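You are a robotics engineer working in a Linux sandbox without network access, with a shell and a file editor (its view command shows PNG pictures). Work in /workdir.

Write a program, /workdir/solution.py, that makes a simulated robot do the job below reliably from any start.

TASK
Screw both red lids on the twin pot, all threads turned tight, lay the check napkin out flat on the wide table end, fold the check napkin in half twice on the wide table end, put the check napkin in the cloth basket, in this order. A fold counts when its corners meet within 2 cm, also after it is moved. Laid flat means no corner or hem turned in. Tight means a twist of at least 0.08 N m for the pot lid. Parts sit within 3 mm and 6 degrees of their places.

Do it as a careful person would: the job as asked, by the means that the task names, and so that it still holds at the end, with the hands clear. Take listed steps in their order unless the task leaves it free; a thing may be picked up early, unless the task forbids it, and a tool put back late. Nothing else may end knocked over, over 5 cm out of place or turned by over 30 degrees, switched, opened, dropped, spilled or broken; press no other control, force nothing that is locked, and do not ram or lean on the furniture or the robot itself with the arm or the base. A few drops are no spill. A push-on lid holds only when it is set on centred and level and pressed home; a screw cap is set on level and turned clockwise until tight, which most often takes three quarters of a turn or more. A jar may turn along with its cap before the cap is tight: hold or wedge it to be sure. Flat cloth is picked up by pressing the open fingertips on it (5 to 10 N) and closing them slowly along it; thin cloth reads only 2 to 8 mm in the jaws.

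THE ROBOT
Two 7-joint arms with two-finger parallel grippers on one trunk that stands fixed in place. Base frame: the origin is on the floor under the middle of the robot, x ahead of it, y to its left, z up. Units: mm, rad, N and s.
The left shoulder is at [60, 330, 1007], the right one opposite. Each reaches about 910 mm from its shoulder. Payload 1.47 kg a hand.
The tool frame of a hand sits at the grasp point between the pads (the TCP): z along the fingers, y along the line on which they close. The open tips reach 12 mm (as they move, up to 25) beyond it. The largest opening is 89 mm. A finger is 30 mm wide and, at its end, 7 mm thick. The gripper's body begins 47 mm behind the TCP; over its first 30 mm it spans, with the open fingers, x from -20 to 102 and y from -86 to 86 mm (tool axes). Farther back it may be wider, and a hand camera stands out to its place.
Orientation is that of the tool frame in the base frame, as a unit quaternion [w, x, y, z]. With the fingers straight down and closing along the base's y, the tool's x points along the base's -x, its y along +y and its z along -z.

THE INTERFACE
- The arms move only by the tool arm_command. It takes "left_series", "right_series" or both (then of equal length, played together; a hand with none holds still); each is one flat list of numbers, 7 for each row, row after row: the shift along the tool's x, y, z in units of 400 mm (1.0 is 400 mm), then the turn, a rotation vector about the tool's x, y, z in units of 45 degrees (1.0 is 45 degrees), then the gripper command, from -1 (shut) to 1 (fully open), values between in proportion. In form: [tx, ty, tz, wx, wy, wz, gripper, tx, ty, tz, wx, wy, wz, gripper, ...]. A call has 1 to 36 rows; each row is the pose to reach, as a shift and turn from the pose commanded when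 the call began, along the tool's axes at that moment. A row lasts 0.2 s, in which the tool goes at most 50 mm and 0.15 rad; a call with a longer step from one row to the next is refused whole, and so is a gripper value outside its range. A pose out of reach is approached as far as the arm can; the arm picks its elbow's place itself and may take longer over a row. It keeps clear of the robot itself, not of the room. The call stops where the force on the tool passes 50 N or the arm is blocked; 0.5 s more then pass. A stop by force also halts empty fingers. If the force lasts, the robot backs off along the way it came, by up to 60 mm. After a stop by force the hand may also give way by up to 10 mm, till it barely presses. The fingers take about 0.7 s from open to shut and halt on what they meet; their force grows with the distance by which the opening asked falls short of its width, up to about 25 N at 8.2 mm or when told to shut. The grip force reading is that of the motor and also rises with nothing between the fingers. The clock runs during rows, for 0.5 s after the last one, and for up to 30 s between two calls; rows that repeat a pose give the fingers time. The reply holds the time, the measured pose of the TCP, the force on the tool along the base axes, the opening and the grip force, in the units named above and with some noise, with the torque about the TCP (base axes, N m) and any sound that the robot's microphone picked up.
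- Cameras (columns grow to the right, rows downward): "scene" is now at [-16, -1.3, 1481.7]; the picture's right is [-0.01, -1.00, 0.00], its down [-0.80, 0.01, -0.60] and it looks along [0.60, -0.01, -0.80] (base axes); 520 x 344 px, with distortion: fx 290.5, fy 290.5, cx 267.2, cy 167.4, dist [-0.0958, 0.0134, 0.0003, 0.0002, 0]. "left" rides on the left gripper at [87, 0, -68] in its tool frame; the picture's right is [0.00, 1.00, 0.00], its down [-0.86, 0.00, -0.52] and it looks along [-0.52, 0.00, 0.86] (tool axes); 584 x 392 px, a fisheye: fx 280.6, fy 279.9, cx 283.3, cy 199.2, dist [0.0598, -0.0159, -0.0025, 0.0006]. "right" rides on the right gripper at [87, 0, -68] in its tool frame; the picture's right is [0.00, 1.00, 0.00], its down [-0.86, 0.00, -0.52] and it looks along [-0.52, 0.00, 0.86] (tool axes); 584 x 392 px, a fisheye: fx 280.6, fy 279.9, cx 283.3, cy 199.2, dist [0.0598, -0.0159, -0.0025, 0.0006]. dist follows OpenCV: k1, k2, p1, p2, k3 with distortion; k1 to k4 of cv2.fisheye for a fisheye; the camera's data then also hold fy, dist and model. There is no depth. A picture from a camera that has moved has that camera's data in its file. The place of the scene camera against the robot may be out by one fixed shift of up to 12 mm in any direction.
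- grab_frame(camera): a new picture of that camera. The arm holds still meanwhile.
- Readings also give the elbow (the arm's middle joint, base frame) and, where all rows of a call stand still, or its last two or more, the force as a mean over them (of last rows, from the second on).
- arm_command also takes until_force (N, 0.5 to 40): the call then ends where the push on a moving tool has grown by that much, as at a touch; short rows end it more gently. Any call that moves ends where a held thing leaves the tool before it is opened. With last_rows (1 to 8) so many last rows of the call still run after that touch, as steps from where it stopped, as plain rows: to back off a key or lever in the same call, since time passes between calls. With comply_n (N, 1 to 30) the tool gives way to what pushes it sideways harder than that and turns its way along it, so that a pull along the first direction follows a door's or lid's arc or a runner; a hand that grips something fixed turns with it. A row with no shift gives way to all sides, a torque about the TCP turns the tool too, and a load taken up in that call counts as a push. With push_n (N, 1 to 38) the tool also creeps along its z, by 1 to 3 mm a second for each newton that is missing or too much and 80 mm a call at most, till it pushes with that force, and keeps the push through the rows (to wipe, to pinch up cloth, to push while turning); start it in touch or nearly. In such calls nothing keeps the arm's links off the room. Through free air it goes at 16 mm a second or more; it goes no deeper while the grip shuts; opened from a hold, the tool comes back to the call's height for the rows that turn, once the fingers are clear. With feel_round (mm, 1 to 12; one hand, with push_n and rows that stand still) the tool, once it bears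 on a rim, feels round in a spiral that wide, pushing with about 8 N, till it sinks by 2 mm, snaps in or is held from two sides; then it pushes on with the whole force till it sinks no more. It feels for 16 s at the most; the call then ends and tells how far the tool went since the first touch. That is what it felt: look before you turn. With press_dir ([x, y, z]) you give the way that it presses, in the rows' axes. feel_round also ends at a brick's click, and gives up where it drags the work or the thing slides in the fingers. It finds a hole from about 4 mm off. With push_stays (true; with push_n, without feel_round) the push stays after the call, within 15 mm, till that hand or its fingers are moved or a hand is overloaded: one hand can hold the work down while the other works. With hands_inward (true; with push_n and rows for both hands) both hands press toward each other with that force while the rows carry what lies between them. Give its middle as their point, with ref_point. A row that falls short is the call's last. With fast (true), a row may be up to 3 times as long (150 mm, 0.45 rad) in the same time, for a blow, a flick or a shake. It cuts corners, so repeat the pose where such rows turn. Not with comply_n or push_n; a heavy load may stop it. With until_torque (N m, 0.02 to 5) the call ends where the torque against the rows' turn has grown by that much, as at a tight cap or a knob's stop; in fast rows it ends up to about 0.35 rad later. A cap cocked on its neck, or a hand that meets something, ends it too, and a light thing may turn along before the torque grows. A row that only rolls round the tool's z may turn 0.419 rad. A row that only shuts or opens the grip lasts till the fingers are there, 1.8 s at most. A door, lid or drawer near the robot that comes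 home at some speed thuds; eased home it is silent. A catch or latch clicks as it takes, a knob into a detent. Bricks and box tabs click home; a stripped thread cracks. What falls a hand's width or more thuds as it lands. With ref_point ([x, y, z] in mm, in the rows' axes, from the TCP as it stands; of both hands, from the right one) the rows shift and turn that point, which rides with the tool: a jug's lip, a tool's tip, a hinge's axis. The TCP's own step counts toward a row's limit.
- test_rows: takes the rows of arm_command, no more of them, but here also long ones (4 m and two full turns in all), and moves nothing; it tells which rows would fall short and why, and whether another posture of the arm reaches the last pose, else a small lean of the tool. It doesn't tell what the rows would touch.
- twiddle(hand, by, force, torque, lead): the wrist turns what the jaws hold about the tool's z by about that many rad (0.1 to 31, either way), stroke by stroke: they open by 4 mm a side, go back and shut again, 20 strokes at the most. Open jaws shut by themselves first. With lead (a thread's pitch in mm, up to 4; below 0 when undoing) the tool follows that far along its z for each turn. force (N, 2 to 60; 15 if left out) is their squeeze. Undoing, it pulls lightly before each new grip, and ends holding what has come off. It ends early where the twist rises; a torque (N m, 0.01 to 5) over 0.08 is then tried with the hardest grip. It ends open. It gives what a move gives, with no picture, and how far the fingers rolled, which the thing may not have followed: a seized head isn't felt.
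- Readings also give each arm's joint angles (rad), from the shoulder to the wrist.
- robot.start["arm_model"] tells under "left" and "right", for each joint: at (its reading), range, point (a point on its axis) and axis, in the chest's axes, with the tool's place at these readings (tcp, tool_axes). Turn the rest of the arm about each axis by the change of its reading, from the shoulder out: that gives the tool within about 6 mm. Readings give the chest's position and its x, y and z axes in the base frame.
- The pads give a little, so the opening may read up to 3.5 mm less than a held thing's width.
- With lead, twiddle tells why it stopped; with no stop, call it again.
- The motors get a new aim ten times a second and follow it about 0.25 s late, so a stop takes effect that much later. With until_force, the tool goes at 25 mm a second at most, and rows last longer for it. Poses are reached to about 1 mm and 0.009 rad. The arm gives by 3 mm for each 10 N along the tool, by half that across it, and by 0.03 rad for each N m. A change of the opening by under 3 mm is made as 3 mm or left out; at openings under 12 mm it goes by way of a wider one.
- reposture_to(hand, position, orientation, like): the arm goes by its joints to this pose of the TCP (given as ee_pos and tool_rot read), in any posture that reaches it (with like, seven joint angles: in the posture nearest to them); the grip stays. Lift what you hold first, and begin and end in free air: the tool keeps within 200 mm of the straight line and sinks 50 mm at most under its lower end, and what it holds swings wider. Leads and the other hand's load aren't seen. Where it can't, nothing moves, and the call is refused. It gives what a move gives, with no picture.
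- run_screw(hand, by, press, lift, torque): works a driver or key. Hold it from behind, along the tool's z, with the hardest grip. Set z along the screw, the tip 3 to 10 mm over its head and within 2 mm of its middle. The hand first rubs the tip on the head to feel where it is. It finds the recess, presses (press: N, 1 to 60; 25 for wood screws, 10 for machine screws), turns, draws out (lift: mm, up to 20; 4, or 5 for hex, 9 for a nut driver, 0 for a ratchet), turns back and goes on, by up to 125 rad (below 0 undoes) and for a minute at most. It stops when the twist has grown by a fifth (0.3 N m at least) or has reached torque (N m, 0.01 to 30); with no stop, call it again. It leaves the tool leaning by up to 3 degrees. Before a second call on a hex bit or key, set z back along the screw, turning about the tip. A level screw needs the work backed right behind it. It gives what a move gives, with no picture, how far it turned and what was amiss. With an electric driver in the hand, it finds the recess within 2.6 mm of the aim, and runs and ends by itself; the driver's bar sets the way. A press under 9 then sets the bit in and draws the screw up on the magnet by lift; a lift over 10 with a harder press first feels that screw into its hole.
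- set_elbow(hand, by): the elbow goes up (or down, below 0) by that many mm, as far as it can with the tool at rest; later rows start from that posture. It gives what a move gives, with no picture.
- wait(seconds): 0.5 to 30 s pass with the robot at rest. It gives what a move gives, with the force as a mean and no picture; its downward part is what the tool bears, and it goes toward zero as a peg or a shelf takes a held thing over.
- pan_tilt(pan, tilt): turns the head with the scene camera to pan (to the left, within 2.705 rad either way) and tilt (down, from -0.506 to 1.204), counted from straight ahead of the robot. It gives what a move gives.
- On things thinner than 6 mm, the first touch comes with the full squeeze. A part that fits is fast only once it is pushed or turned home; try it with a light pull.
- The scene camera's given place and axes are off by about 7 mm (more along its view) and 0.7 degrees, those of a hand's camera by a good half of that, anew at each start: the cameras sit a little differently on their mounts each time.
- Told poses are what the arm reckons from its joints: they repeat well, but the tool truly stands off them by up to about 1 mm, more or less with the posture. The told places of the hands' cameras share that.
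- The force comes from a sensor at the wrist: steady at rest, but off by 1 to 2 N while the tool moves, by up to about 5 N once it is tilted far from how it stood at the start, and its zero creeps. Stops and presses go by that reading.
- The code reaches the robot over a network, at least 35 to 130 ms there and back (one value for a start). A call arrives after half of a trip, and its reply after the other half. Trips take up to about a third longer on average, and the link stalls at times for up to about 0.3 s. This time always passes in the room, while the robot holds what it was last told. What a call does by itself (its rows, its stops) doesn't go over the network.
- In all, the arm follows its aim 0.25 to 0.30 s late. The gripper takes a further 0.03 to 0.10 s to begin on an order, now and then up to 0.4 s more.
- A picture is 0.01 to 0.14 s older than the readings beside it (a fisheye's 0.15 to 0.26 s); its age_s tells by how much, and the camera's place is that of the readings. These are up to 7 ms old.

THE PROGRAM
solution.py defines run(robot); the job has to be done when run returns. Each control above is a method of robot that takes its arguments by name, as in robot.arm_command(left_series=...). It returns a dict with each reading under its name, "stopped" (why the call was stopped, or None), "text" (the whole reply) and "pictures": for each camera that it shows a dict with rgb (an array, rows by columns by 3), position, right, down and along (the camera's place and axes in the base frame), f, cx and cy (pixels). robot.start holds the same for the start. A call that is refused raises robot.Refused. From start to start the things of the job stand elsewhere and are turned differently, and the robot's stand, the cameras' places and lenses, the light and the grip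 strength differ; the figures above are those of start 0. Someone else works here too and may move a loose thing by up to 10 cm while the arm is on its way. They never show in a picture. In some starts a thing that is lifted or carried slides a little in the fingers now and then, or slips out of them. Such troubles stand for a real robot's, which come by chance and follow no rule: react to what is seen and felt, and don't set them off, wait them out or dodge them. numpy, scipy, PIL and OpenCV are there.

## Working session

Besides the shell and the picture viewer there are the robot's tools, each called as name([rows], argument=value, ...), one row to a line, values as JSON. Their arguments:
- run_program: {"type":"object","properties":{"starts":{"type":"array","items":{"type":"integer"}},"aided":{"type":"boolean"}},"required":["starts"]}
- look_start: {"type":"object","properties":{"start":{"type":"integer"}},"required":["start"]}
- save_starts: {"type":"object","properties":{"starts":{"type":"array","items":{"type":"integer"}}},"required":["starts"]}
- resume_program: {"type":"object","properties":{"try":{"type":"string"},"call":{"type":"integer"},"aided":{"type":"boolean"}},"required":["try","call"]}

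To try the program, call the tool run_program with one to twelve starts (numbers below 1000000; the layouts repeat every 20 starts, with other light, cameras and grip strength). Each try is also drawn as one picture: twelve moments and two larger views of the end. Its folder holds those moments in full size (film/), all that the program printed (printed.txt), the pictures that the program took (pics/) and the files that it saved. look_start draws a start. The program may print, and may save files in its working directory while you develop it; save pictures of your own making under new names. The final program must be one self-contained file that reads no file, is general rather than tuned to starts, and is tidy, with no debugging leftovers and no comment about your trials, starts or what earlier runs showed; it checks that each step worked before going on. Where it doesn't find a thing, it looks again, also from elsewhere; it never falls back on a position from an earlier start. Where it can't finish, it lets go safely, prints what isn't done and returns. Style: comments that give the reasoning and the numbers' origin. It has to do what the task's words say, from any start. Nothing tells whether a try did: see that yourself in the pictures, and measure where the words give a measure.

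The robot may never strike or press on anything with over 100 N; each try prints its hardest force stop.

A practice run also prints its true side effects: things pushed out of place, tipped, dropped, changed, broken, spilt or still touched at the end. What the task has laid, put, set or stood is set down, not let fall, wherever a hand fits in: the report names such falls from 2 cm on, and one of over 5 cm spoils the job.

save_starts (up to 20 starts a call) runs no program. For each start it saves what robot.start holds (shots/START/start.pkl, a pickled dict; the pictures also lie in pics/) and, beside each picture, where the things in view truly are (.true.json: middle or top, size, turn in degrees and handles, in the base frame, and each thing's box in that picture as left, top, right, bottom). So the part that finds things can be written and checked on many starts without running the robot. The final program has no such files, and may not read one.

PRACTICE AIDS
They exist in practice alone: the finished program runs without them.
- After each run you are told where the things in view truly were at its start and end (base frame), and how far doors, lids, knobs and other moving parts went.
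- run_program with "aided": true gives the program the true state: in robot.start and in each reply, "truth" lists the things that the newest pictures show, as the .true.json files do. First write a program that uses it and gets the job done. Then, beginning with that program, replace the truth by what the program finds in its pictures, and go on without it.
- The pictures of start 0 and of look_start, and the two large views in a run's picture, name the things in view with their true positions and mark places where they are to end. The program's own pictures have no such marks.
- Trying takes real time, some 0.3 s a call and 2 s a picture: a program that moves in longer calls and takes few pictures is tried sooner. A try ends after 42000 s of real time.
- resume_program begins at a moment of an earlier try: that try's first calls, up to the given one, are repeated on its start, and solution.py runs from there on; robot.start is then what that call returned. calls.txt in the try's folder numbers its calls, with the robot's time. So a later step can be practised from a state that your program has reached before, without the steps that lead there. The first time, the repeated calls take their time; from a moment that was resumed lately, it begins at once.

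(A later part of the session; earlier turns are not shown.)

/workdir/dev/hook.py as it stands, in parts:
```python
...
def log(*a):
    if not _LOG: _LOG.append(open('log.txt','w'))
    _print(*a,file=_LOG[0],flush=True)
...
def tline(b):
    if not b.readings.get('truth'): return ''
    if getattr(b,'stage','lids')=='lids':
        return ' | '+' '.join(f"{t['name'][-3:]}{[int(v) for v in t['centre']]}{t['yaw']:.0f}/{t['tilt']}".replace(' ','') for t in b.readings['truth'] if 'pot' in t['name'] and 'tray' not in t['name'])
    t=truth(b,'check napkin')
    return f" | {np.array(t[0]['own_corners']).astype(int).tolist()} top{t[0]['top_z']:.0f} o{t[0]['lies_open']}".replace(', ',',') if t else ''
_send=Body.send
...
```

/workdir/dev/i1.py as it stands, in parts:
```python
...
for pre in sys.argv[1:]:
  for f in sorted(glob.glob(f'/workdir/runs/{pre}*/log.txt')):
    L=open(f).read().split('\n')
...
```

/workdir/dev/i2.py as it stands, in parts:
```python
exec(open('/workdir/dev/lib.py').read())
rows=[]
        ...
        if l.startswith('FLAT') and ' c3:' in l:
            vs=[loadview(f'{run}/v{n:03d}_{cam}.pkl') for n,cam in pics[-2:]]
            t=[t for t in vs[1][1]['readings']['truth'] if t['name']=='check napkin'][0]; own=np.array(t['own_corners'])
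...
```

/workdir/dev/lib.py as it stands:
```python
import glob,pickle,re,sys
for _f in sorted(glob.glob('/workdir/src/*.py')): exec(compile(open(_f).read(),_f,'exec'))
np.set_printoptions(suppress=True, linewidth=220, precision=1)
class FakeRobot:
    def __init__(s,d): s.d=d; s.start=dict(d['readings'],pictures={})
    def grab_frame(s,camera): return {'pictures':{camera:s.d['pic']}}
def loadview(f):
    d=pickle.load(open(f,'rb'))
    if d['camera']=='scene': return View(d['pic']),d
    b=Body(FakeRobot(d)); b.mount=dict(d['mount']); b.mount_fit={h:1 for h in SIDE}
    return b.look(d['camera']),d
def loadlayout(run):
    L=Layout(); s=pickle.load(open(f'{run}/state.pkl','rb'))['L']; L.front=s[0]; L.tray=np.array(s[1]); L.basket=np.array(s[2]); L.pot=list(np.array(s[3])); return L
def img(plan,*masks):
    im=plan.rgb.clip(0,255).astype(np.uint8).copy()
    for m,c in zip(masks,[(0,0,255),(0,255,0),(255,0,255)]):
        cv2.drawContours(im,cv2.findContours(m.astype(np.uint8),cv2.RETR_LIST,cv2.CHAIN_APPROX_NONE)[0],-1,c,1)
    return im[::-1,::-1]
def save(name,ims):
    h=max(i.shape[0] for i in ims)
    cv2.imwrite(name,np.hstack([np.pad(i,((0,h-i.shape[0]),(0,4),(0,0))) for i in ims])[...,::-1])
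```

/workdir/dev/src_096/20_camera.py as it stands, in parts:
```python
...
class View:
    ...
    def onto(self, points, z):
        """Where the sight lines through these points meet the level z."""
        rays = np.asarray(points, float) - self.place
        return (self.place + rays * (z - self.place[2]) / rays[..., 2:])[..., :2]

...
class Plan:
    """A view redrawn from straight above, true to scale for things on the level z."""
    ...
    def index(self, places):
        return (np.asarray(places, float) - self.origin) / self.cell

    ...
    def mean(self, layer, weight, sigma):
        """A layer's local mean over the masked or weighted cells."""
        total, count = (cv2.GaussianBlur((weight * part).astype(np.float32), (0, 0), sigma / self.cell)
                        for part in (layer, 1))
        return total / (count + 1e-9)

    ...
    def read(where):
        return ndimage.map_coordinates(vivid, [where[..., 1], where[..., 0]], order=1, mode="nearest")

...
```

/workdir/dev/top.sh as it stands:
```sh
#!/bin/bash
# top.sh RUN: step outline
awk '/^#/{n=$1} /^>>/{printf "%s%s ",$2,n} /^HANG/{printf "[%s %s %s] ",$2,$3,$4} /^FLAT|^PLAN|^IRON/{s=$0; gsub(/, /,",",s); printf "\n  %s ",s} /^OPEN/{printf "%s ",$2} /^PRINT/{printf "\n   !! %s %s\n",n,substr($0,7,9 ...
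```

run_program(starts=[172,173,174,175,176,177,178,179,180,181,182,183], aided=true)

```text
start 172: the program ran to its end; ended at 292 s after 114 calls; force stops 0; side effects: none; picture: runs/098_start172/film.png
truly, at the start (base frame, mm): twin pot middle [591.0, -294.0, 759.0], turned -93.0 degrees; pot lid middle [488.0, -244.0, 731.0], turned -93.0 degrees; pot lid middle [484.0, -334.0, 731.0], turned -93.0 degrees; check napkin middle [581.0, 20.0, 739.0], its own corners [[518.0, 74.0, 724.0], [560.0, -60.0, 731.0], [533.0, -91.0, 738.0], [625.0, 94.0, 721.0]], 30% lying open; wide table end top [565.0, 0.0, 720.0], turned 90.0 degrees; cloth basket top [531.0, 356.0, 724.0], turned -83.0 degrees; cloth basket middle [531.0, 356.0, 737.0], turned -83.0 degrees; pot tray middle [536.0, -291.0, 726.0], turned -93.0 degrees
truly, at the end (base frame, mm): twin pot middle [591.0, -294.0, 759.0], turned -93.0 degrees; pot lid middle [488.0, -244.0, 731.0], turned -93.0 degrees; pot lid middle [484.0, -334.0, 731.0], turned -93.0 degrees; check napkin middle [485.0, 99.0, 722.0], its own corners [[551.0, 1.0, 721.0], [544.0, 0.0, 721.0], [548.0, -2.0, 726.0], [546.0, 16.0, 721.0]], 25% lying open; wide table end top [565.0, 0.0, 720.0], turned 90.0 degrees; cloth basket top [527.0, 392.0, 724.0], turned -85.0 degrees; dish cloth middle [481.0, -601.0, 723.0], its own corners [[544.0, -657.0, 721.0], [545.0, -650.0, 723.0], [542.0, -650.0, 724.0], [539.0, -655.0, 725.0]], 27% lying open; pot tray middle [536.0, -291.0, 726.0], turned -93.0 degrees; food container middle [660.0, -590.0, 746.0], turned 94.0 degrees; cloth basket middle [527.0, 392.0, 737.0], turned -85.0 degrees
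real 1045

start 173: the program ran to its end; ended at 351 s after 138 calls; force stops 0; side effects: none; picture: runs/098_start173/film.png
truly, at the start (base frame, mm): twin pot middle [536.0, -323.0, 759.0], turned -87.0 degrees; pot lid middle [429.0, -284.0, 731.0], turned -87.0 degrees; pot lid middle [434.0, -374.0, 731.0], turned -87.0 degrees; check napkin middle [531.0, 20.0, 739.0], its own corners [[468.0, 74.0, 724.0], [510.0, -60.0, 731.0], [483.0, -91.0, 738.0], [575.0, 94.0, 721.0]], 30% lying open; wide table end top [515.0, 0.0, 720.0], turned 90.0 degrees; cloth basket top [476.0, 331.0, 724.0], turned -88.0 degrees; pot tray middle [481.0, -326.0, 726.0], turned -87.0 degrees; cloth basket middle [476.0, 331.0, 737.0], turned -88.0 degrees
truly, at the end (base frame, mm): twin pot middle [536.0, -323.0, 759.0], turned -87.0 degrees; pot lid middle [429.0, -284.0, 731.0], turned -87.0 degrees; pot lid middle [434.0, -374.0, 731.0], turned -87.0 degrees; check napkin middle [432.0, 81.0, 723.0], its own corners [[505.0, -7.0, 721.0], [498.0, -17.0, 722.0], [497.0, -18.0, 721.0], [489.0, -3.0, 724.0]], 27% lying open; wide table end top [515.0, 0.0, 720.0], turned 90.0 degrees; cloth basket top [473.0, 362.0, 724.0], turned -89.0 degrees; pot tray middle [481.0, -326.0, 726.0], turned -87.0 degrees; dish cloth middle [431.0, -601.0, 723.0], its own corners [[494.0, -657.0, 721.0], [495.0, -650.0, 723.0], [492.0, -650.0, 724.0], [489.0, -655.0, 725.0]], 27% lying open; food container middle [610.0, -590.0, 746.0], turned 94.0 degrees; cloth basket middle [473.0, 362.0, 737.0], turned -89.0 degrees
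real 1337

start 174: the program ran to its end; ended at 505 s after 196 calls; force stops 0; side effects: none; picture: runs/098_start174/film.png
truly, at the start (base frame, mm): twin pot middle [640.0, -284.0, 759.0], turned -87.0 degrees; pot lid middle [533.0, -244.0, 731.0], turned -87.0 degrees; pot lid middle [538.0, -334.0, 731.0], turned -87.0 degrees; check napkin middle [631.0, 20.0, 739.0], its own corners [[568.0, 74.0, 724.0], [610.0, -60.0, 731.0], [583.0, -90.0, 738.0], [675.0, 94.0, 721.0]], 30% lying open; wide table end top [615.0, 0.0, 720.0], turned 90.0 degrees; cloth basket top [589.0, 376.0, 724.0], turned -87.0 degrees; dish cloth middle [531.0, -601.0, 723.0], its own corners [[594.0, -657.0, 721.0], [595.0, -650.0, 723.0], [592.0, -650.0, 724.0], [589.0, -655.0, 725.0]], 27% lying open; cloth basket middle [589.0, 376.0, 737.0], turned -87.0 degrees; food container middle [710.0, -590.0, 746.0], turned 94.0 degrees
truly, at the end (base frame, mm): twin pot middle [640.0, -284.0, 759.0], turned -87.0 degrees; pot lid middle [533.0, -244.0, 731.0], turned -87.0 degrees; pot lid middle [538.0, -334.0, 731.0], turned -87.0 degrees; check napkin middle [534.0, 115.0, 722.0], its own corners [[599.0, 15.0, 722.0], [599.0, 13.0, 723.0], [602.0, 17.0, 724.0], [602.0, 20.0, 723.0]], 26% lying open; wide table end top [615.0, 0.0, 720.0], turned 90.0 degrees; cloth basket top [586.0, 400.0, 724.0], turned -89.0 degrees; dish cloth middle [531.0, -601.0, 723.0], its own corners [[594.0, -657.0, 721.0], [595.0, -650.0, 723.0], [592.0, -650.0, 724.0], [589.0, -655.0, 725.0]], 27% lying open; pot tray middle [585.0, -287.0, 726.0], turned -87.0 degrees; cloth basket middle [586.0, 400.0, 737.0], turned -89.0 degrees
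real 1688

start 175: the program ran to its end; ended at 285 s after 108 calls; force stops 0; side effects: none; picture: runs/098_start175/film.png
truly, at the start (base frame, mm): twin pot middle [638.0, -286.0, 759.0], turned -85.0 degrees; pot lid middle [529.0, -250.0, 731.0], turned -85.0 degrees; pot lid middle [537.0, -340.0, 731.0], turned -85.0 degrees; check napkin middle [631.0, 20.0, 739.0], its own corners [[568.0, 74.0, 724.0], [610.0, -60.0, 731.0], [583.0, -91.0, 738.0], [675.0, 94.0, 721.0]], 30% lying open; wide table end top [615.0, 0.0, 720.0], turned 90.0 degrees; cloth basket top [571.0, 359.0, 724.0], turned -87.0 degrees; pot tray middle [583.0, -291.0, 726.0], turned -85.0 degrees; cloth basket middle [571.0, 359.0, 737.0], turned -87.0 degrees
truly, at the end (base frame, mm): twin pot middle [638.0, -286.0, 759.0], turned -85.0 degrees; pot lid middle [529.0, -250.0, 731.0], turned -85.0 degrees; pot lid middle [537.0, -340.0, 731.0], turned -85.0 degrees; check napkin middle [515.0, 130.0, 727.0], its own corners [[484.0, 26.0, 721.0], [536.0, 5.0, 721.0], [597.0, 17.0, 721.0], [558.0, 47.0, 721.0]], 29% lying open; wide table end top [615.0, 0.0, 720.0], turned 90.0 degrees; cloth basket top [568.0, 397.0, 724.0], turned -89.0 degrees; dish cloth middle [531.0, -601.0, 723.0], its own corners [[594.0, -657.0, 721.0], [595.0, -650.0, 723.0], [592.0, -650.0, 724.0], [589.0, -655.0, 725.0]], 27% lying open; pot tray middle [583.0, -291.0, 726.0], turned -85.0 degrees; cloth basket middle [568.0, 397.0, 737.0], turned -89.0 degrees
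real 972

start 176: the program ran to its end; ended at 365 s after 136 calls; force stops 0; side effects: none; picture: runs/098_start176/film.png
truly, at the start (base frame, mm): twin pot middle [533.0, -192.0, 759.0], turned -85.0 degrees; pot lid middle [425.0, -155.0, 731.0], turned -85.0 degrees; pot lid middle [432.0, -245.0, 731.0], turned -85.0 degrees; check napkin middle [531.0, 120.0, 739.0], its own corners [[468.0, 174.0, 724.0], [510.0, 40.0, 731.0], [483.0, 9.0, 738.0], [575.0, 194.0, 721.0]], 30% lying open; wide table end top [515.0, 100.0, 720.0], turned 90.0 degrees; cloth basket top [443.0, 497.0, 724.0], turned -91.0 degrees; pot tray middle [478.0, -196.0, 726.0], turned -85.0 degrees; cloth basket middle [443.0, 497.0, 737.0], turned -91.0 degrees
truly, at the end (base frame, mm): twin pot middle [533.0, -192.0, 759.0], turned -85.0 degrees; pot lid middle [425.0, -155.0, 731.0], turned -85.0 degrees; pot lid middle [432.0, -245.0, 731.0], turned -85.0 degrees; check napkin middle [431.0, 114.0, 723.0], its own corners [[496.0, 23.0, 721.0], [495.0, 14.0, 727.0], [492.0, 11.0, 726.0], [488.0, 10.0, 725.0]], 27% lying open; wide table end top [515.0, 100.0, 720.0], turned 90.0 degrees; cloth basket top [443.0, 497.0, 724.0], turned -91.0 degrees; dish cloth middle [431.0, -501.0, 723.0], its own corners [[494.0, -557.0, 721.0], [495.0, -550.0, 723.0], [492.0, -550.0, 724.0], [489.0, -555.0, 725.0]], 27% lying open; food container middle [610.0, -490.0, 746.0], turned 94.0 degrees; pot tray middle [478.0, -196.0, 726.0], turned -85.0 degrees; cloth basket middle [443.0, 497.0, 737.0], turned -91.0 degrees
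real 1326

start 177: the program ran to its end; ended at 281 s after 111 calls; force stops 0; side effects: none; picture: runs/098_start177/film.png
truly, at the start (base frame, mm): twin pot middle [642.0, -302.0, 759.0], turned -83.0 degrees; pot lid middle [533.0, -270.0, 731.0], turned -83.0 degrees; pot lid middle [544.0, -360.0, 731.0], turned -83.0 degrees; check napkin middle [631.0, 20.0, 739.0], its own corners [[568.0, 74.0, 724.0], [610.0, -60.0, 731.0], [583.0, -90.0, 738.0], [675.0, 94.0, 721.0]], 30% lying open; wide table end top [615.0, 0.0, 720.0], turned 90.0 degrees; cloth basket top [578.0, 404.0, 724.0], turned -100.0 degrees; dish cloth middle [531.0, -601.0, 723.0], its own corners [[594.0, -657.0, 721.0], [595.0, -650.0, 723.0], [592.0, -650.0, 724.0], [589.0, -655.0, 725.0]], 27% lying open; cloth basket middle [578.0, 404.0, 737.0], turned -100.0 degrees; food container middle [710.0, -590.0, 746.0], turned 94.0 degrees
truly, at the end (base frame, mm): twin pot middle [642.0, -302.0, 759.0], turned -83.0 degrees; pot lid middle [533.0, -270.0, 731.0], turned -83.0 degrees; pot lid middle [544.0, -360.0, 731.0], turned -83.0 degrees; check napkin middle [537.0, 118.0, 723.0], its own corners [[603.0, 17.0, 725.0], [599.0, 18.0, 726.0], [602.0, 17.0, 732.0], [597.0, 31.0, 728.0]], 26% lying open; wide table end top [615.0, 0.0, 720.0], turned 90.0 degrees; cloth basket top [578.0, 404.0, 724.0], turned -100.0 degrees; dish cloth middle [531.0, -601.0, 723.0], its own corners [[594.0, -657.0, 721.0], [595.0, -650.0, 723.0], [592.0, -650.0, 724.0], [589.0, -655.0, 725.0]], 27% lying open; pot tray middle [588.0, -309.0, 726.0], turned -83.0 degrees; cloth basket middle [578.0, 404.0, 737.0], turned -100.0 degrees
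real 980

start 178: the program ran to its end; ended at 567 s after 218 calls; force stops 0; side effects: cover cloth is still touched; picture: runs/098_start178/film.png
truly, at the start (base frame, mm): twin pot middle [635.0, -241.0, 759.0], turned -77.0 degrees; pot lid middle [522.0, -220.0, 731.0], turned -77.0 degrees; pot lid middle [543.0, -308.0, 731.0], turned -77.0 degrees; check napkin middle [631.0, 70.0, 739.0], its own corners [[568.0, 124.0, 724.0], [610.0, -10.0, 731.0], [583.0, -40.0, 738.0], [675.0, 144.0, 721.0]], 30% lying open; wide table end top [615.0, 50.0, 720.0], turned 90.0 degrees; cloth basket top [560.0, 464.0, 724.0], turned -91.0 degrees; cloth basket middle [560.0, 464.0, 737.0], turned -91.0 degrees; dish cloth middle [531.0, -551.0, 723.0], its own corners [[594.0, -607.0, 721.0], [595.0, -600.0, 723.0], [592.0, -600.0, 724.0], [589.0, -605.0, 725.0]], 27% lying open
truly, at the end (base frame, mm): twin pot middle [635.0, -241.0, 759.0], turned -77.0 degrees; pot lid middle [522.0, -220.0, 731.0], turned -77.0 degrees; pot lid middle [543.0, -308.0, 731.0], turned -77.0 degrees; check napkin middle [533.0, 122.0, 722.0], its own corners [[610.0, 306.0, 721.0], [587.0, -73.0, 721.0], [588.0, -70.0, 730.0], [609.0, 308.0, 721.0]], 47% lying open; wide table end top [615.0, 50.0, 720.0], turned 90.0 degrees; cloth basket top [560.0, 464.0, 724.0], turned -91.0 degrees; cloth basket middle [560.0, 464.0, 737.0], turned -91.0 degrees; pot tray middle [581.0, -253.0, 726.0], turned -77.0 degrees; wide bowl middle [962.0, 174.0, 761.0], turned 90.0 degrees; square plate middle [980.0, -51.0, 738.0], turned 90.0 degrees; ribbed bowl middle [970.0, 329.0, 761.0], turned 90.0 degrees
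napkin: no place to pinch the napkin
napkin: the far hand holds the upper layer only
real 2131

start 179: the program ran to its end; ended at 363 s after 144 calls; force stops 0; side effects: none; picture: runs/098_start179/film.png
truly, at the start (base frame, mm): twin pot middle [590.0, -360.0, 759.0], turned -90.0 degrees; pot lid middle [485.0, -315.0, 731.0], turned -90.0 degrees; pot lid middle [485.0, -405.0, 731.0], turned -90.0 degrees; check napkin middle [581.0, -30.0, 739.0], its own corners [[518.0, 24.0, 724.0], [560.0, -110.0, 731.0], [533.0, -141.0, 738.0], [625.0, 44.0, 721.0]], 30% lying open; wide table end top [565.0, -50.0, 720.0], turned 90.0 degrees; cloth basket top [511.0, 367.0, 724.0], turned -84.0 degrees; pot tray middle [535.0, -360.0, 726.0], turned -90.0 degrees; cloth basket middle [511.0, 367.0, 737.0], turned -84.0 degrees
truly, at the end (base frame, mm): twin pot middle [590.0, -360.0, 759.0], turned -90.0 degrees; pot lid middle [485.0, -315.0, 731.0], turned -90.0 degrees; pot lid middle [485.0, -405.0, 731.0], turned -90.0 degrees; check napkin middle [482.0, 79.0, 722.0], its own corners [[547.0, -23.0, 725.0], [544.0, -23.0, 725.0], [546.0, -23.0, 729.0], [548.0, -9.0, 729.0]], 27% lying open; wide table end top [565.0, -50.0, 720.0], turned 90.0 degrees; cloth basket top [511.0, 367.0, 724.0], turned -84.0 degrees; cloth basket middle [511.0, 367.0, 737.0], turned -84.0 degrees; pastry brush middle [695.0, 490.0, 726.0], turned -94.0 degrees
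napkin: no place to pinch the napkin
real 1446

start 180: the program ran to its end; ended at 322 s after 122 calls; force stops 0; side effects: none; picture: runs/098_start180/film.png
truly, at the start (base frame, mm): twin pot middle [602.0, -281.0, 759.0], turned -98.0 degrees; pot lid middle [504.0, -222.0, 731.0], turned -98.0 degrees; pot lid middle [491.0, -311.0, 731.0], turned -98.0 degrees; check napkin middle [581.0, 20.0, 739.0], its own corners [[518.0, 74.0, 724.0], [560.0, -60.0, 731.0], [533.0, -91.0, 738.0], [625.0, 94.0, 721.0]], 30% lying open; wide table end top [565.0, 0.0, 720.0], turned 90.0 degrees; cloth basket top [538.0, 342.0, 724.0], turned -94.0 degrees; dish cloth middle [481.0, -601.0, 723.0], its own corners [[544.0, -657.0, 721.0], [545.0, -650.0, 723.0], [542.0, -650.0, 724.0], [539.0, -655.0, 725.0]], 27% lying open; food container middle [660.0, -590.0, 746.0], turned 94.0 degrees; cloth basket middle [538.0, 342.0, 737.0], turned -94.0 degrees
truly, at the end (base frame, mm): twin pot middle [612.0, -293.0, 759.0], turned -90.0 degrees; pot lid middle [507.0, -247.0, 731.0], turned -90.0 degrees; pot lid middle [507.0, -338.0, 731.0], turned -90.0 degrees; check napkin middle [485.0, 98.0, 722.0], its own corners [[544.0, -4.0, 724.0], [543.0, -7.0, 724.0], [546.0, -5.0, 725.0], [547.0, -1.0, 724.0]], 26% lying open; wide table end top [565.0, 0.0, 720.0], turned 90.0 degrees; cloth basket top [542.0, 380.0, 724.0], turned -92.0 degrees; dish cloth middle [481.0, -601.0, 723.0], its own corners [[544.0, -657.0, 721.0], [545.0, -650.0, 723.0], [542.0, -650.0, 724.0], [539.0, -655.0, 725.0]], 27% lying open; pot tray middle [557.0, -293.0, 726.0], turned -90.0 degrees; food container middle [660.0, -590.0, 746.0], turned 94.0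 degrees; cloth basket middle [542.0, 380.0, 737.0], turned -92.0 degrees
real 1051

start 181: the program ran to its end; ended at 313 s after 118 calls; force stops 0; side effects: none; picture: runs/098_start181/film.png
truly, at the start (base frame, mm): twin pot middle [733.0, -419.0, 759.0], turned -90.0 degrees; pot lid middle [627.0, -375.0, 731.0], turned -90.0 degrees; pot lid middle [628.0, -465.0, 731.0], turned -90.0 degrees; check napkin middle [731.0, -79.0, 739.0], its own corners [[668.0, -26.0, 724.0], [710.0, -160.0, 731.0], [683.0, -190.0, 738.0], [775.0, -6.0, 721.0]], 30% lying open; wide table end top [715.0, -100.0, 720.0], turned 90.0 degrees; cloth basket top [667.0, 238.0, 724.0], turned -89.0 degrees; pot tray middle [678.0, -420.0, 726.0], turned -90.0 degrees; cloth basket middle [667.0, 238.0, 737.0], turned -89.0 degrees
truly, at the end (base frame, mm): twin pot middle [733.0, -419.0, 759.0], turned -90.0 degrees; pot lid middle [627.0, -375.0, 731.0], turned -90.0 degrees; pot lid middle [628.0, -465.0, 731.0], turned -90.0 degrees; check napkin middle [633.0, -40.0, 722.0], its own corners [[693.0, -139.0, 723.0], [696.0, -144.0, 722.0], [696.0, -142.0, 726.0], [699.0, -135.0, 723.0]], 26% lying open; wide table end top [715.0, -100.0, 720.0], turned 90.0 degrees; cloth basket top [667.0, 262.0, 724.0], turned -90.0 degrees; cloth basket middle [667.0, 262.0, 737.0], turned -90.0 degrees
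real 1031

start 182: the program ran to its end; ended at 331 s after 126 calls; force stops 0; side effects: none; picture: runs/098_start182/film.png
truly, at the start (base frame, mm): twin pot middle [538.0, -239.0, 759.0], turned -95.0 degrees; pot lid middle [438.0, -185.0, 731.0], turned -95.0 degrees; pot lid middle [429.0, -274.0, 731.0], turned -95.0 degrees; check napkin middle [531.0, 70.0, 739.0], its own corners [[468.0, 124.0, 724.0], [510.0, -10.0, 731.0], [483.0, -41.0, 738.0], [575.0, 144.0, 721.0]], 30% lying open; wide table end top [515.0, 50.0, 720.0], turned 90.0 degrees; cloth basket top [478.0, 393.0, 724.0], turned -101.0 degrees; cloth basket middle [478.0, 393.0, 737.0], turned -101.0 degrees; pastry brush middle [645.0, 590.0, 726.0], turned -94.0 degrees; pot tray middle [483.0, -234.0, 726.0], turned -95.0 degrees
truly, at the end (base frame, mm): twin pot middle [551.0, -257.0, 759.0], turned -86.0 degrees; pot lid middle [443.0, -218.0, 731.0], turned -86.0 degrees; pot lid middle [449.0, -309.0, 731.0], turned -86.0 degrees; check napkin middle [434.0, 109.0, 722.0], its own corners [[499.0, 10.0, 727.0], [496.0, 8.0, 726.0], [499.0, 11.0, 731.0], [498.0, 22.0, 729.0]], 25% lying open; wide table end top [515.0, 50.0, 720.0], turned 90.0 degrees; cloth basket top [484.0, 431.0, 724.0], turned -100.0 degrees; dish cloth middle [431.0, -551.0, 723.0], its own corners [[494.0, -607.0, 721.0], [495.0, -600.0, 723.0], [492.0, -600.0, 724.0], [489.0, -605.0, 725.0]], 27% lying open; pot tray middle [496.0, -260.0, 726.0], turned -86.0 degrees; food container middle [610.0, -540.0, 746.0], turned 94.0 degrees; cloth basket middle [484.0, 431.0, 737.0], turned -100.0 degrees
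real 1021

start 183: the program ran to its end; ended at 306 s after 120 calls; force stops 0; side effects: cover cloth is still touched; picture: runs/098_start183/film.png
truly, at the start (base frame, mm): twin pot middle [687.0, -292.0, 759.0], turned -94.0 degrees; pot lid middle [586.0, -240.0, 731.0], turned -94.0 degrees; pot lid middle [579.0, -330.0, 731.0], turned -94.0 degrees; check napkin middle [681.0, 21.0, 739.0], its own corners [[618.0, 74.0, 724.0], [660.0, -60.0, 731.0], [633.0, -90.0, 738.0], [725.0, 94.0, 721.0]], 30% lying open; wide table end top [665.0, 0.0, 720.0], turned 90.0 degrees; cloth basket top [609.0, 397.0, 724.0], turned -94.0 degrees; pot tray middle [632.0, -288.0, 726.0], turned -94.0 degrees
truly, at the end (base frame, mm): twin pot middle [687.0, -292.0, 759.0], turned -94.0 degrees; pot lid middle [586.0, -240.0, 731.0], turned -94.0 degrees; pot lid middle [579.0, -330.0, 731.0], turned -94.0 degrees; check napkin middle [588.0, 35.0, 722.0], its own corners [[659.0, 224.0, 730.0], [651.0, -157.0, 722.0], [649.0, -156.0, 721.0], [657.0, 224.0, 721.0]], 47% lying open; wide table end top [665.0, 0.0, 720.0], turned 90.0 degrees; cloth basket top [609.0, 397.0, 724.0], turned -94.0 degrees; pot tray middle [632.0, -288.0, 726.0], turned -94.0 degrees; cloth basket middle [609.0, 397.0, 737.0], turned -94.0 degrees; wide bowl middle [1012.0, 124.0, 761.0], turned 90.0 degrees; square plate middle [1030.0, -101.0, 738.0], turned 90.0 degrees
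napkin: the far hand holds the upper layer only
real 1179
```

```bash
cd /workdir; for s in 17{2..9} 18{0..3}; do echo "== $s"; dev/top.sh 098_start$s | sed 's/ off\[[^]]*\] tskew [-0-9]*//' | grep -v "^$\|real\|PLAN\|make_room" | cut -c1-200; done; python3 dev/f2.py 098
```

```text
== 172
  {[200,162,208,183] gaps [18,20,25,25] area 0.306} LONG#14 catch#20 [469 l:c0@38 r:c2@23] swap#36 [337 l:c0@38 r:c1@34] True  
  {[373,211,398,199] gaps [0,6,8,8] area 0.702} draw_out#55 
  {[410,269,407,275] gaps [2,12,14,5] area 0.994} smooth#61 
  FLAT blunt [9,12,12,25] over [9,15,12,22] shear 9.5 c0:in4z2 c1:in15z21 c2:in24z1 c3:in8z1 
  IRON {'l': 'down','r': 'flat'} [3,1] 9.5 iron#65 
  FLAT blunt [11,11,14,13] over [9,14,16,14] shear 1.2 c0:in5z1 c1:in10z17 c2:in24z1 c3:in12z5 fold_lengthwise#75 
  M [418.6,138.6,416.5,138.9] strip 8.1 T [[550,253,721],[540,-162,721],[544,-164,721],[544,241,726]] top 733.0 0.52 fold_crosswise#91 
  M [212.0,143.6,210.8,137.5] strip 12.6 packet 7.2 T [[551,1,721],[544,0,721],[548,-2,726],[546,16,721]] top 735.0 0.25 
== 173
  {[202,162,210,185] gaps [19,21,24,26] area 0.309} LONG#14 catch#20 [464 l:c0@31 r:c2@24] swap#36 [341 l:c3@19 r:c2@22] False catch#50 [462 l:c3@20 r:c1@24] swap#61 [375 l:c3@19 r:c2@23] True  
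  {[405,216,410,214] gaps [0,0,6,3] area 0.786} draw_out#80 
  {[411,274,412,272] gaps [7,1,3,2] area 1.009} smooth#86 
  FLAT blunt [14,11,12,9] over [15,11,12,9] shear 5.4 c3:in10z10 c2:in0z1 c1:in1z1 c0:in-2z4 
  IRON {'l': 'flat','r': 'flat'} [3,1] 5.4 iron#90 
  FLAT blunt [14,12,12,9] over [15,14,9,9] shear -0.1 c3:in9z10 c2:in0z1 c1:in0z1 c0:in-1z3 fold_lengthwise#99 
  M [413.2,137.8,419.3,138.7] strip 0.5 T [[495,214,729],[487,-201,721],[485,-199,721],[479,201,721]] top 729.0 0.51 fold_crosswise#115 
  M [210.6,141.4,211.2,138.4] strip 8.0 packet 4.1 T [[505,-7,721],[498,-17,722],[497,-18,721],[489,-3,724]] top 735.0 0.27 
== 174
  {[200,165,209,185] gaps [18,20,25,24] area 0.31} LONG#14 catch#20 [467 l:c0@27 r:c2@23] swap#36 [335 l:c0@26 r:c1@26] True  
  {[374,199,387,229] gaps [0,2,7,3] area 0.73} draw_out#55 
  {[370,273,388,274] gaps [4,17,4,1] area 0.928} NEAR#61 [349 l:c0@24 r:c1@11]  
  {[403,246,415,219] gaps [0,16,6,5] area 0.849} draw_out#73 
  {[406,271,416,277] gaps [4,24,5,5] area 1.001} LONG#79 catch#85 [471 l:c0@38 r:c2@23] swap#101 [392 l:c0@35 r:c1@29] True  
  {[404,212,412,205] gaps [0,0,6,3] area 0.762} draw_out#120 
  {[408,274,416,278] gaps [9,1,5,3] area 1.02} smooth#126 
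  FLAT blunt [9,12,9,12] over [12,11,8,9] shear 5.7 c0:in4z1 c1:in-1z1 c2:in2z1 c3:in1z7 
  IRON {'l': 'flat','r': 'flat'} [3,1] 5.7 iron#130 
  FLAT blunt [19,11,12,12] over [11,11,9,11] shear 0.7 c0:in3z1 c1:in-1z1 c2:in0z1 c3:in2z7 
  IRON {'l': 'down','r': 'flat'} [0,2] 0 iron#139 
  FLAT blunt [19,9,12,11] over [12,11,9,11] shear 3.5 c0:in2z1 c1:in-1z1 c2:in-0z1 c3:in1z7 
  IRON {'l': 'flat','r': 'flat'} [3,1] 3.5 iron#148 
  FLAT blunt [12,11,11,14] over [12,11,9,11] shear 0.5 c0:in1z1 c1:in-1z1 c2:in-1z1 c3:in1z8 fold_lengthwise#157 
  M [416.9,138.2,420.1,139.7] strip 3.6 T [[595,250,721],[592,-166,721],[594,-165,721],[596,249,730]] top 732.0 0.52 fold_crosswise#173 
  M [210.4,142.0,215.0,140.0] strip 7.2 packet 9.4 T [[599,15,722],[599,13,723],[602,17,724],[602,20,723]] top 731.0 0.26 
== 175
  {[203,167,209,186] gaps [18,21,26,24] area 0.314} LONG#14 catch#20 [457 l:c0@27 r:c2@25] swap#31 [372 l:c0@27 r:c1@25] True  
  {[384,228,415,161] gaps [2,0,17,9] area 0.688} draw_out#50 
  {[405,271,418,274] gaps [2,0,4,13] area 1.004} smooth#56 
  FLAT blunt [11,12,11,25] over [9,11,11,25] shear 12.7 c0:in1z1 c1:in-0z7 c2:in-4z1 c3:in15z1 
  IRON {'l': 'down','r': 'flat'} [3,1] 12.7 iron#61 
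  FLAT blunt [9,12,11,15] over [9,12,11,14] shear -1.6 c0:in0z1 c1:in3z7 c2:in-3z1 c3:in6z2 fold_lengthwise#70 
  M [417.3,137.6,419.4,140.2] strip 5.2 T [[602,263,721],[589,-151,721],[590,-152,723],[601,254,723]] top 729.0 0.5 fold_crosswise#86 
  M [230.1,172.1,210.0,147.7] strip 72.2 packet 47.1 T [[484,26,721],[536,5,721],[597,17,721],[558,47,721]] top 755.0 0.29 
== 176
  {[199,164,210,185] gaps [18,19,26,25] area 0.309} LONG#8 catch#14 [466 l:c0@29 r:c2@23] swap#25 [373 l:c0@21 r:c1@22] False catch#39 [457 l:c3@30 r:c1@22] swap#50 [378 l:c3@29 r:c2@21] True  
  {[402,220,414,217] gaps [0,0,7,5] area 0.8} draw_out#69 
  {[407,272,413,275] gaps [6,1,5,3] area 1.008} smooth#75 
  FLAT blunt [14,15,14,15] over [14,12,12,14] shear 13.2 c3:in4z6 c2:in-2z2 c1:in3z2 c0:in0z1 
  IRON {'l': 'flat','r': 'flat'} [3,1] 13.2 iron#80 
  FLAT blunt [12,15,14,15] over [14,12,12,14] shear -6.3 c3:in3z6 c2:in-1z1 c1:in0z4 c0:in1z1 
  IRON {'l': 'flat','r': 'flat'} [0,2] 6.3 iron#89 
  FLAT blunt [12,15,14,15] over [15,11,12,14] shear 1.4 c3:in3z6 c2:in-1z1 c1:in1z1 c0:in1z1 fold_lengthwise#98 
  M [414.3,138.3,423.7,138.3] strip 3.4 T [[496,347,722],[491,-66,723],[489,-66,721],[496,347,721]] top 727.0 0.51 fold_crosswise#114 
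  M [211.7,140.1,211.7,139.1] strip 6.8 packet 2.6 T [[496,23,721],[495,14,727],[492,11,726],[488,10,725]] top 732.0 0.27 
== 177
  {[197,164,212,186] gaps [17,19,26,25] area 0.309} LONG#8 catch#14 [449 l:c0@12 r:c2@25] swap#25 [378 l:c0@13 r:c1@27] True  
  {[388,221,415,191] gaps [0,0,14,9] area 0.735} draw_out#44 
  {[403,274,412,273] gaps [1,1,7,7] area 1.001} smooth#50 
  FLAT blunt [11,11,11,26] over [11,11,9,24] shear 15.0 c0:in1z1 c1:in2z7 c2:in0z1 c3:in6z1 
  IRON {'l': 'down','r': 'flat'} [3,1] 15.0 iron#54 
  FLAT blunt [9,11,9,13] over [11,9,8,13] shear -7.3 c0:in1z1 c1:in3z7 c2:in-4z1 c3:in9z5 
  IRON {'l': 'flat','r': 'flat'} [0,2] 7.3 iron#63 
  FLAT blunt [12,11,9,13] over [9,11,9,12] shear 0.7 c0:in0z1 c1:in2z7 c2:in-3z1 c3:in8z5 fold_lengthwise#72 
  M [416.3,138.1,420.9,139.8] strip 2.9 T [[597,248,725],[587,-166,721],[588,-167,723],[592,239,727]] top 732.0 0.51 fold_crosswise#88 
  M [209.1,140.5,212.3,139.4] strip 4.8 packet 3.8 T [[603,17,725],[599,18,726],[602,17,732],[597,31,728]] top 733.0 0.26 
== 178
  {[197,165,209,184] gaps [16,21,25,27] area 0.306} LONG#8 catch#14 [456 l:c0@36 r:c2@17] swap#30 
   !! #36 napkin: no place to pinch the napkin
put_down#36 
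  {[267,212,305,200] gaps [16,66,11,20] area 0.329} LONG#45 catch#52 [439 l:c0@128 r:c2@41] swap#63 [443 l:c0@111 r:c1@21] catch#77 [428 l:c3@25 r:c1@24] catch#89 [491 l:c3@26 r:c1@17] swap#100 [390 l
  {[402,212,406,203] gaps [0,0,6,4] area 0.751} draw_out#146 
  {[408,273,410,270] gaps [3,2,2,4] area 0.998} smooth#152 
  FLAT blunt [11,11,11,19] over [11,12,9,19] shear 12.7 c0:in2z1 c1:in5z10 c2:in4z6 c3:in0z1 
  IRON {'l': 'up','r': 'flat'} [3,1] 12.7 iron#157 
  FLAT blunt [12,11,9,18] over [9,11,9,18] shear -9.4 c0:in-0z1 c1:in3z7 c2:in1z5 c3:in2z1 
  IRON {'l': 'flat','r': 'flat'} [0,2] 9.4 iron#166 
  FLAT blunt [12,11,11,19] over [11,9,8,18] shear 0.7 c0:in-0z1 c1:in3z7 c2:in2z5 c3:in1z1 
  IRON {'l': 'down','r': 'flat'} [3,1] 0.7 iron#175 
  FLAT blunt [11,9,9,18] over [12,11,9,18] shear -3.1 c0:in-0z1 c1:in4z8 c2:in1z5 c3:in0z1 
  IRON {'l': 'flat','r': 'flat'} [0,2] 3.1 iron#184 
  FLAT blunt [9,12,9,19] over [11,11,9,16] shear -0.8 c0:in1z1 c1:in3z8 c2:in2z5 c3:in0z1 fold_lengthwise#193 
  M [417.5,140.8,422.4,136.1] strip 4.8 T [[597,327,721],[585,-87,721],[586,-84,731],[596,328,721]] top 731.0 0.51 fold_crosswise#208 
   !! #218 napkin: the far hand holds the upper layer only
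== 179
  {[198,165,209,185] gaps [16,20,25,25] area 0.308} LONG#7 catch#13 [438 l:c0@29 r:c2@23] swap#24 
   !! #30 napkin: no place to pinch the napkin
put_down#30 
  {[207,240,273,203] gaps [2,7,8,2] area 0.4} LONG#38 catch#44 [401 l:c0@45 r:c2@68] catch#56 [465 l:c0@45 r:c2@29] swap#67 [374 l:c0@40 r:c1@25] True  
  {[391,218,411,156] gaps [0,0,11,7] area 0.669} draw_out#86 
  {[408,270,411,274] gaps [3,2,2,7] area 1.0} smooth#92 
  FLAT blunt [9,11,9,25] over [9,12,11,24] shear 11.4 c0:in2z1 c1:in0z7 c2:in-4z1 c3:in7z1 
  IRON {'l': 'down','r': 'flat'} [3,1] 11.4 iron#97 
  FLAT blunt [11,11,12,15] over [9,11,9,14] shear -1.6 c0:in-0z1 c1:in2z9 c2:in-3z1 c3:in8z1 fold_lengthwise#107 
  M [417.7,137.6,419.6,140.2] strip 5.3 T [[544,202,721],[539,-214,721],[540,-216,723],[545,192,723]] top 729.0 0.52 fold_crosswise#122 
  M [210.7,144.7,214.0,137.6] strip 12.7 packet 10.5 T [[547,-23,725],[544,-23,725],[546,-23,729],[548,-9,729]] top 730.0 0.27 
== 180
  {[203,167,209,185] gaps [18,23,25,25] area 0.313} LONG#18 catch#24 [455 l:c0@25 r:c2@25] swap#35 [377 l:c0@23 r:c1@24] True  
  {[402,223,415,116] gaps [0,0,14,9] area 0.612} draw_out#54 
  {[410,269,415,274] gaps [4,1,4,11] area 1.006} smooth#60 
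  FLAT blunt [11,12,12,26] over [13,15,9,25] shear 8.8 c0:in3z1 c1:in-1z6 c2:in-3z2 c3:in15z1 
  IRON {'l': 'down','r': 'flat'} [3,1] 8.8 iron#64 
  FLAT blunt [12,11,12,15] over [14,12,9,14] shear 7.2 c0:in3z1 c1:in-0z7 c2:in-3z1 c3:in2z1 
  IRON {'l': 'flat','r': 'flat'} [3,1] 7.2 iron#73 
  FLAT blunt [12,11,12,14] over [12,12,9,14] shear -1.7 c0:in2z1 c1:in1z7 c2:in-3z1 c3:in2z1 fold_lengthwise#83 
  M [416.8,137.8,420.6,137.8] strip 2.6 T [[541,238,721],[544,-175,721],[544,-176,722],[548,237,721]] top 732.0 0.51 fold_crosswise#99 
  M [211.0,140.4,214.3,139.2] strip 4.7 packet 7.1 T [[544,-4,724],[543,-7,724],[546,-5,725],[547,-1,724]] top 731.0 0.26 
== 181
  {[203,163,209,185] gaps [19,22,23,26] area 0.31} LONG#14 catch#20 [473 l:c0@33 r:c2@21] swap#31 [392 l:c0@29 r:c1@26] True  
  {[410,211,411,216] gaps [0,0,6,3] area 0.786} draw_out#52 
  {[411,271,415,273] gaps [7,3,5,3] area 1.009} smooth#58 
  FLAT blunt [12,11,12,16] over [14,11,9,14] shear 8.0 c0:in5z1 c1:in-3z6 c2:in1z1 c3:in-0z1 
  IRON {'l': 'flat','r': 'flat'} [3,1] 8.0 iron#62 
  FLAT blunt [9,11,11,18] over [12,12,9,16] shear 1.9 c0:in5z1 c1:in-1z7 c2:in1z1 c3:in-0z1 
  IRON {'l': 'down','r': 'flat'} [3,1] 1.9 iron#71 
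  FLAT blunt [11,11,11,14] over [12,11,11,14] shear -0.2 c0:in5z1 c1:in-1z7 c2:in1z1 c3:in-0z1 fold_lengthwise#81 
  M [418.1,137.5,418.1,139.6] strip 6.3 T [[694,115,721],[686,-299,721],[687,-298,723],[698,116,721]] top 727.0 0.51 fold_crosswise#96 
  M [211.0,140.3,211.7,139.0] strip 6.4 packet 2.8 T [[693,-139,723],[696,-144,722],[696,-142,726],[699,-135,723]] top 733.0 0.26 
== 182
  {[201,165,210,185] gaps [17,21,24,27] area 0.311} LONG#21 catch#27 [458 l:c0@29 r:c2@26] swap#38 [380 l:c0@23 r:c1@24] True  
  {[408,216,412,217] gaps [0,0,10,7] area 0.793} draw_out#58 
  {[410,271,415,277] gaps [4,2,8,6] area 1.015} smooth#64 
  FLAT blunt [14,12,12,24] over [12,11,9,24] shear 11.6 c0:in4z1 c1:in1z7 c2:in2z1 c3:in5z1 
  IRON {'l': 'down','r': 'flat'} [3,1] 11.6 iron#68 
  FLAT blunt [12,11,14,12] over [11,12,11,12] shear -4.5 c0:in4z1 c1:in0z7 c2:in-1z1 c3:in7z5 
  IRON {'l': 'flat','r': 'flat'} [0,2] 4.5 iron#77 
  FLAT blunt [12,11,12,12] over [12,11,9,14] shear 1.7 c0:in2z1 c1:in1z6 c2:in1z1 c3:in7z5 fold_lengthwise#87 
  M [417.1,135.1,419.1,140.5] strip 5.6 T [[494,281,721],[487,-133,721],[488,-132,722],[490,272,726]] top 731.0 0.51 fold_crosswise#104 
  M [211.0,143.5,212.9,138.7] strip 10.8 packet 7.9 T [[499,10,727],[496,8,726],[499,11,731],[498,22,729]] top 732.0 0.25 
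== 183
  {[202,164,205,184] gaps [17,22,23,25] area 0.307} LONG#7 catch#13 [455 l:c0@45 r:c2@23] swap#24 [341 l:c3@18 r:c2@22] False catch#39 [477 l:c3@18 r:c1@21] swap#50 [374 l:c3@18 r:c2@21] True  
  {[404,220,405,215] gaps [0,0,3,2] area 0.792} draw_out#70 
  {[410,272,413,271] gaps [7,3,2,2] area 1.003} smooth#76 
  FLAT blunt [15,12,14,10] over [21,12,12,9] shear 5.0 c3:in8z10 c2:in-2z2 c1:in-1z1 c0:in-1z5 
  IRON {'l': 'up','r': 'flat'} [0,2] 0 iron#81 
  IRON {'l': 'flat','r': 'flat'} [3,1] 5.0 iron#86 
  FLAT blunt [13,11,12,9] over [12,11,12,9] shear 0.0 c3:in1z8 c2:in1z2 c1:in-3z1 c0:in-3z5 fold_lengthwise#96 
  M [413.8,135.7,415.5,138.4] strip 4.3 T [[646,241,730],[646,-172,722],[643,-171,721],[645,241,721]] top 730.0 0.51 fold_crosswise#111 
   !! #120 napkin: the far hand holds the upper layer only
172  L in(01,23) [7.1 6.1] mid [ 4.2 -2.8] slide [ 7.  -2.5] gath [-16, 13, 13, -15] op 4.8/3.2 4.8/3.2 4.8/2.8 hangdx 4 dz 9 err 18.8 ['7.2']
173  L in(01,23) [9.4 0.4] mid [-1.1 -6.6] slide [ 6.6 -6.9] gath [-26, 10, 9, -22] op 3.2/4.3 2.7/3.5 2.7/3.5 hangdx -6 dz 1 err 17.3 ['4.1']
174  L in(01,23) [7.9 9.4] mid [-0.6 -0.6] slide [ 7.3 -3.5] gath [-18, 13, 13, -18] op 3.2/3.2 3.2/2.8 3.2/2.8 hangdx 0 dz 4 err 7.6 ['9.4']
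175  L in(01,23) [9.4 9.4] mid [ 2. -3.] slide [ 8.7 -1. ] gath [-19, 15, 16, -19] op 3.6/2.4 2.4/2.4 1.9/2.4 hangdx 63 dz 29 err 113.4 ['47.1']
176  L in(01,23) [9.4 8.4] mid [0.3 0.3] slide [ 7.1 -1.1] gath [-17, 14, 14, -17] op 3.6/3.2 3.6/2.8 3.6/2.8 hangdx 0 dz -3 err 15.8 ['2.6']
177  L in(01,23) [8.8 6.8] mid [-1.5 -6.5] slide [ 6.9 -3.9] gath [-18, 11, 12, -18] op 4.3/5.6 2.3/2.3 2.3/2.3 hangdx 0 dz 7 err 15.5 ['3.8']Traceback (most recent call last):
  File "/workdir/dev/f2.py", line 17, in <module>
    h=C(M[k+2]); g=C(M[k])-c0
        ~^^^^^
IndexError: list index out of range
```

```bash
cd /workdir; cat > dev/cv4.py <<'E'
exec(open('/workdir/dev/lib.py').read())
rows=[]
for s in sys.argv[1:]:
    s,nth,ks=s.split(':'); run=f'runs/{s}'; L=open(run+'/log.txt').read().split('\n')
    i=[k for k,l in enumerate(L) if l.startswith('FLAT')][int(nth)]
    pics=[(int(l.split()[0][1:]),l.split()[2],k) for k,l in enumerate(L) if ' pic ' in l]
    for k in ks:
      ims=[]
      for n,cam,_ in [p for p in pics if p[2]<i][-2:]:
        v,d=loadview(f'{run}/v{n:03d}_{cam}.pkl')
        t=[t for t in d['readings']['truth'] if t['name']=='check napkin'][0]; own=np.array(t['own_corners']); c=own[int(k)]
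        P=Plan(v,c[:2]+10*np.sign(own.mean(0)-c)[:2],45,cell=0.4); im=P.rgb.clip(0,255).astype(np.uint8).copy()
        j=P.index(v.onto(c,722)); cv2.circle(im,(int(j[1]),int(j[0])),2,(0,0,255),-1)
        ims.append(im[::-1,::-1])
      rows.append(np.hstack(ims))
while len(rows)%2: rows.append(rows[0]*0)
cv2.imwrite('/tmp/c3.png',np.vstack([np.hstack(rows[i:i+2]) for i in range(0,len(rows),2)])[...,::-1])
E
python3 dev/cv4.py 098_start172:1:123 098_start173:1:3 098_start177:0:3 098_start177:1:3 098_start182:0:3 098_start182:1:3; sed -i 's/h=C(M\[k+2\]); g=/M=M+M[-1:]*2; h=C(M[k+2]); g=/' dev/f2.py; python3 dev/f2.py 098 | tail -6; python3 dev/i1.py 098
```

```text
178  L in(01,23) [8.9 8.9] mid [-3.5 -1.5] slide [ 7.8 -5.9] gath [-20, 9, 9, -20] op 4.7/3.9 2.1/2.1 2.1/2.1 hangdx 0 dz 4 err napkin: the far hand holds the upp []
179  L in(01,23) [8.5 9.5] mid [-0.2 -6.2] slide [ 7.7 -4.3] gath [-20, 12, 13, -20] op 5.1/4.5 4.8/3.6 4.8/3.6 hangdx 3 dz 8 err 15.1 ['10.5']
180  L in(01,23) [5.4 8.9] mid [2. 1.] slide [ 6.  -3.6] gath [-18, 12, 13, -19] op 4.1/4.4 4.1/2.2 4.1/2.2 hangdx 4 dz 3 err 7.2 ['7.1']
181  R in(01,23) [7.3 9.8] mid [-2.7 -1.7] slide [8.8 1.4] gath [-11, 17, 18, -11] op 5.2/3.6 4.8/2.7 4.8/2.7 hangdx 2 dz 5 err 9.5 ['2.8']
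182  L in(01,23) [8.6 7.1] mid [-1.6 -5.6] slide [ 7.7 -4.1] gath [-19, 13, 13, -18] op 3.3/4.3 2.6/4.0 2.6/4.0 hangdx 0 dz 7 err 14.5 ['7.9']
183  L in(01,23) [7.7 5.7] mid [-0.6 -0.1] slide [ 8.8 -1.9] gath [-16, 13, 13, -16] op 4.8/3.6 2.0/3.2 2.0/3.2 hangdx -2 dz -5 err napkin: the far hand holds the upp []
098_178 bl19 in1 yaw135 lean[0, 0] start[-4 -3 11] mid[-15 -12 3] tip[1 1 1] end[-7 -6 2] tip[9 7 1] rel[6 5 1] -> in0 z1
098_178 bl19 in0 yaw135 lean[0, 0] start[-20 -19 2] mid[-6 -5 2] tip[16 14 1] end[1 3 2] tip[23 21 1] rel[20 21 1] -> in2 z1
098_180 bl26 in15 yaw135 lean[0, 0] start[9 -1 10] mid[1 -9 3] tip[1 0 0] end[12 1 -1] tip[11 11 0] rel[9 10 1] -> in2 z1
098_175 bl25 in15 yaw135 lean[0, 0] start[8 4 11] mid[-1 -6 3] tip[3 -5 1] end[11 7 1] tip[16 7 0] rel[13 9 2] -> in6 z2
098_182 bl24 in5 yaw135 lean[0, 0] start[-0 1 10] mid[-10 -9 3] tip[-2 -6 3] end[2 2 0] tip[10 4 1] rel[10 5 5] -> in7 z5
098_179 bl25 in7 yaw135 lean[0, 0] start[6 -4 10] mid[-2 -14 3] tip[2 -9 1] end[10 -3 1] tip[15 2 1] rel[13 5 1] -> in8 z1
098_177 bl26 in6 yaw135 lean[0, 0] start[5 -2 10] mid[-5 -11 4] tip[-3 -5 1] end[8 2 1] tip[10 6 1] rel[9 7 5] -> in9 z5
098_172 bl25 in8 yaw135 lean[0, 0] start[-1 -2 10] mid[-10 -11 3] tip[-4 -8 2] end[1 -1 1] tip[7 2 1] rel[7 4 5] -> in12 z5
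```

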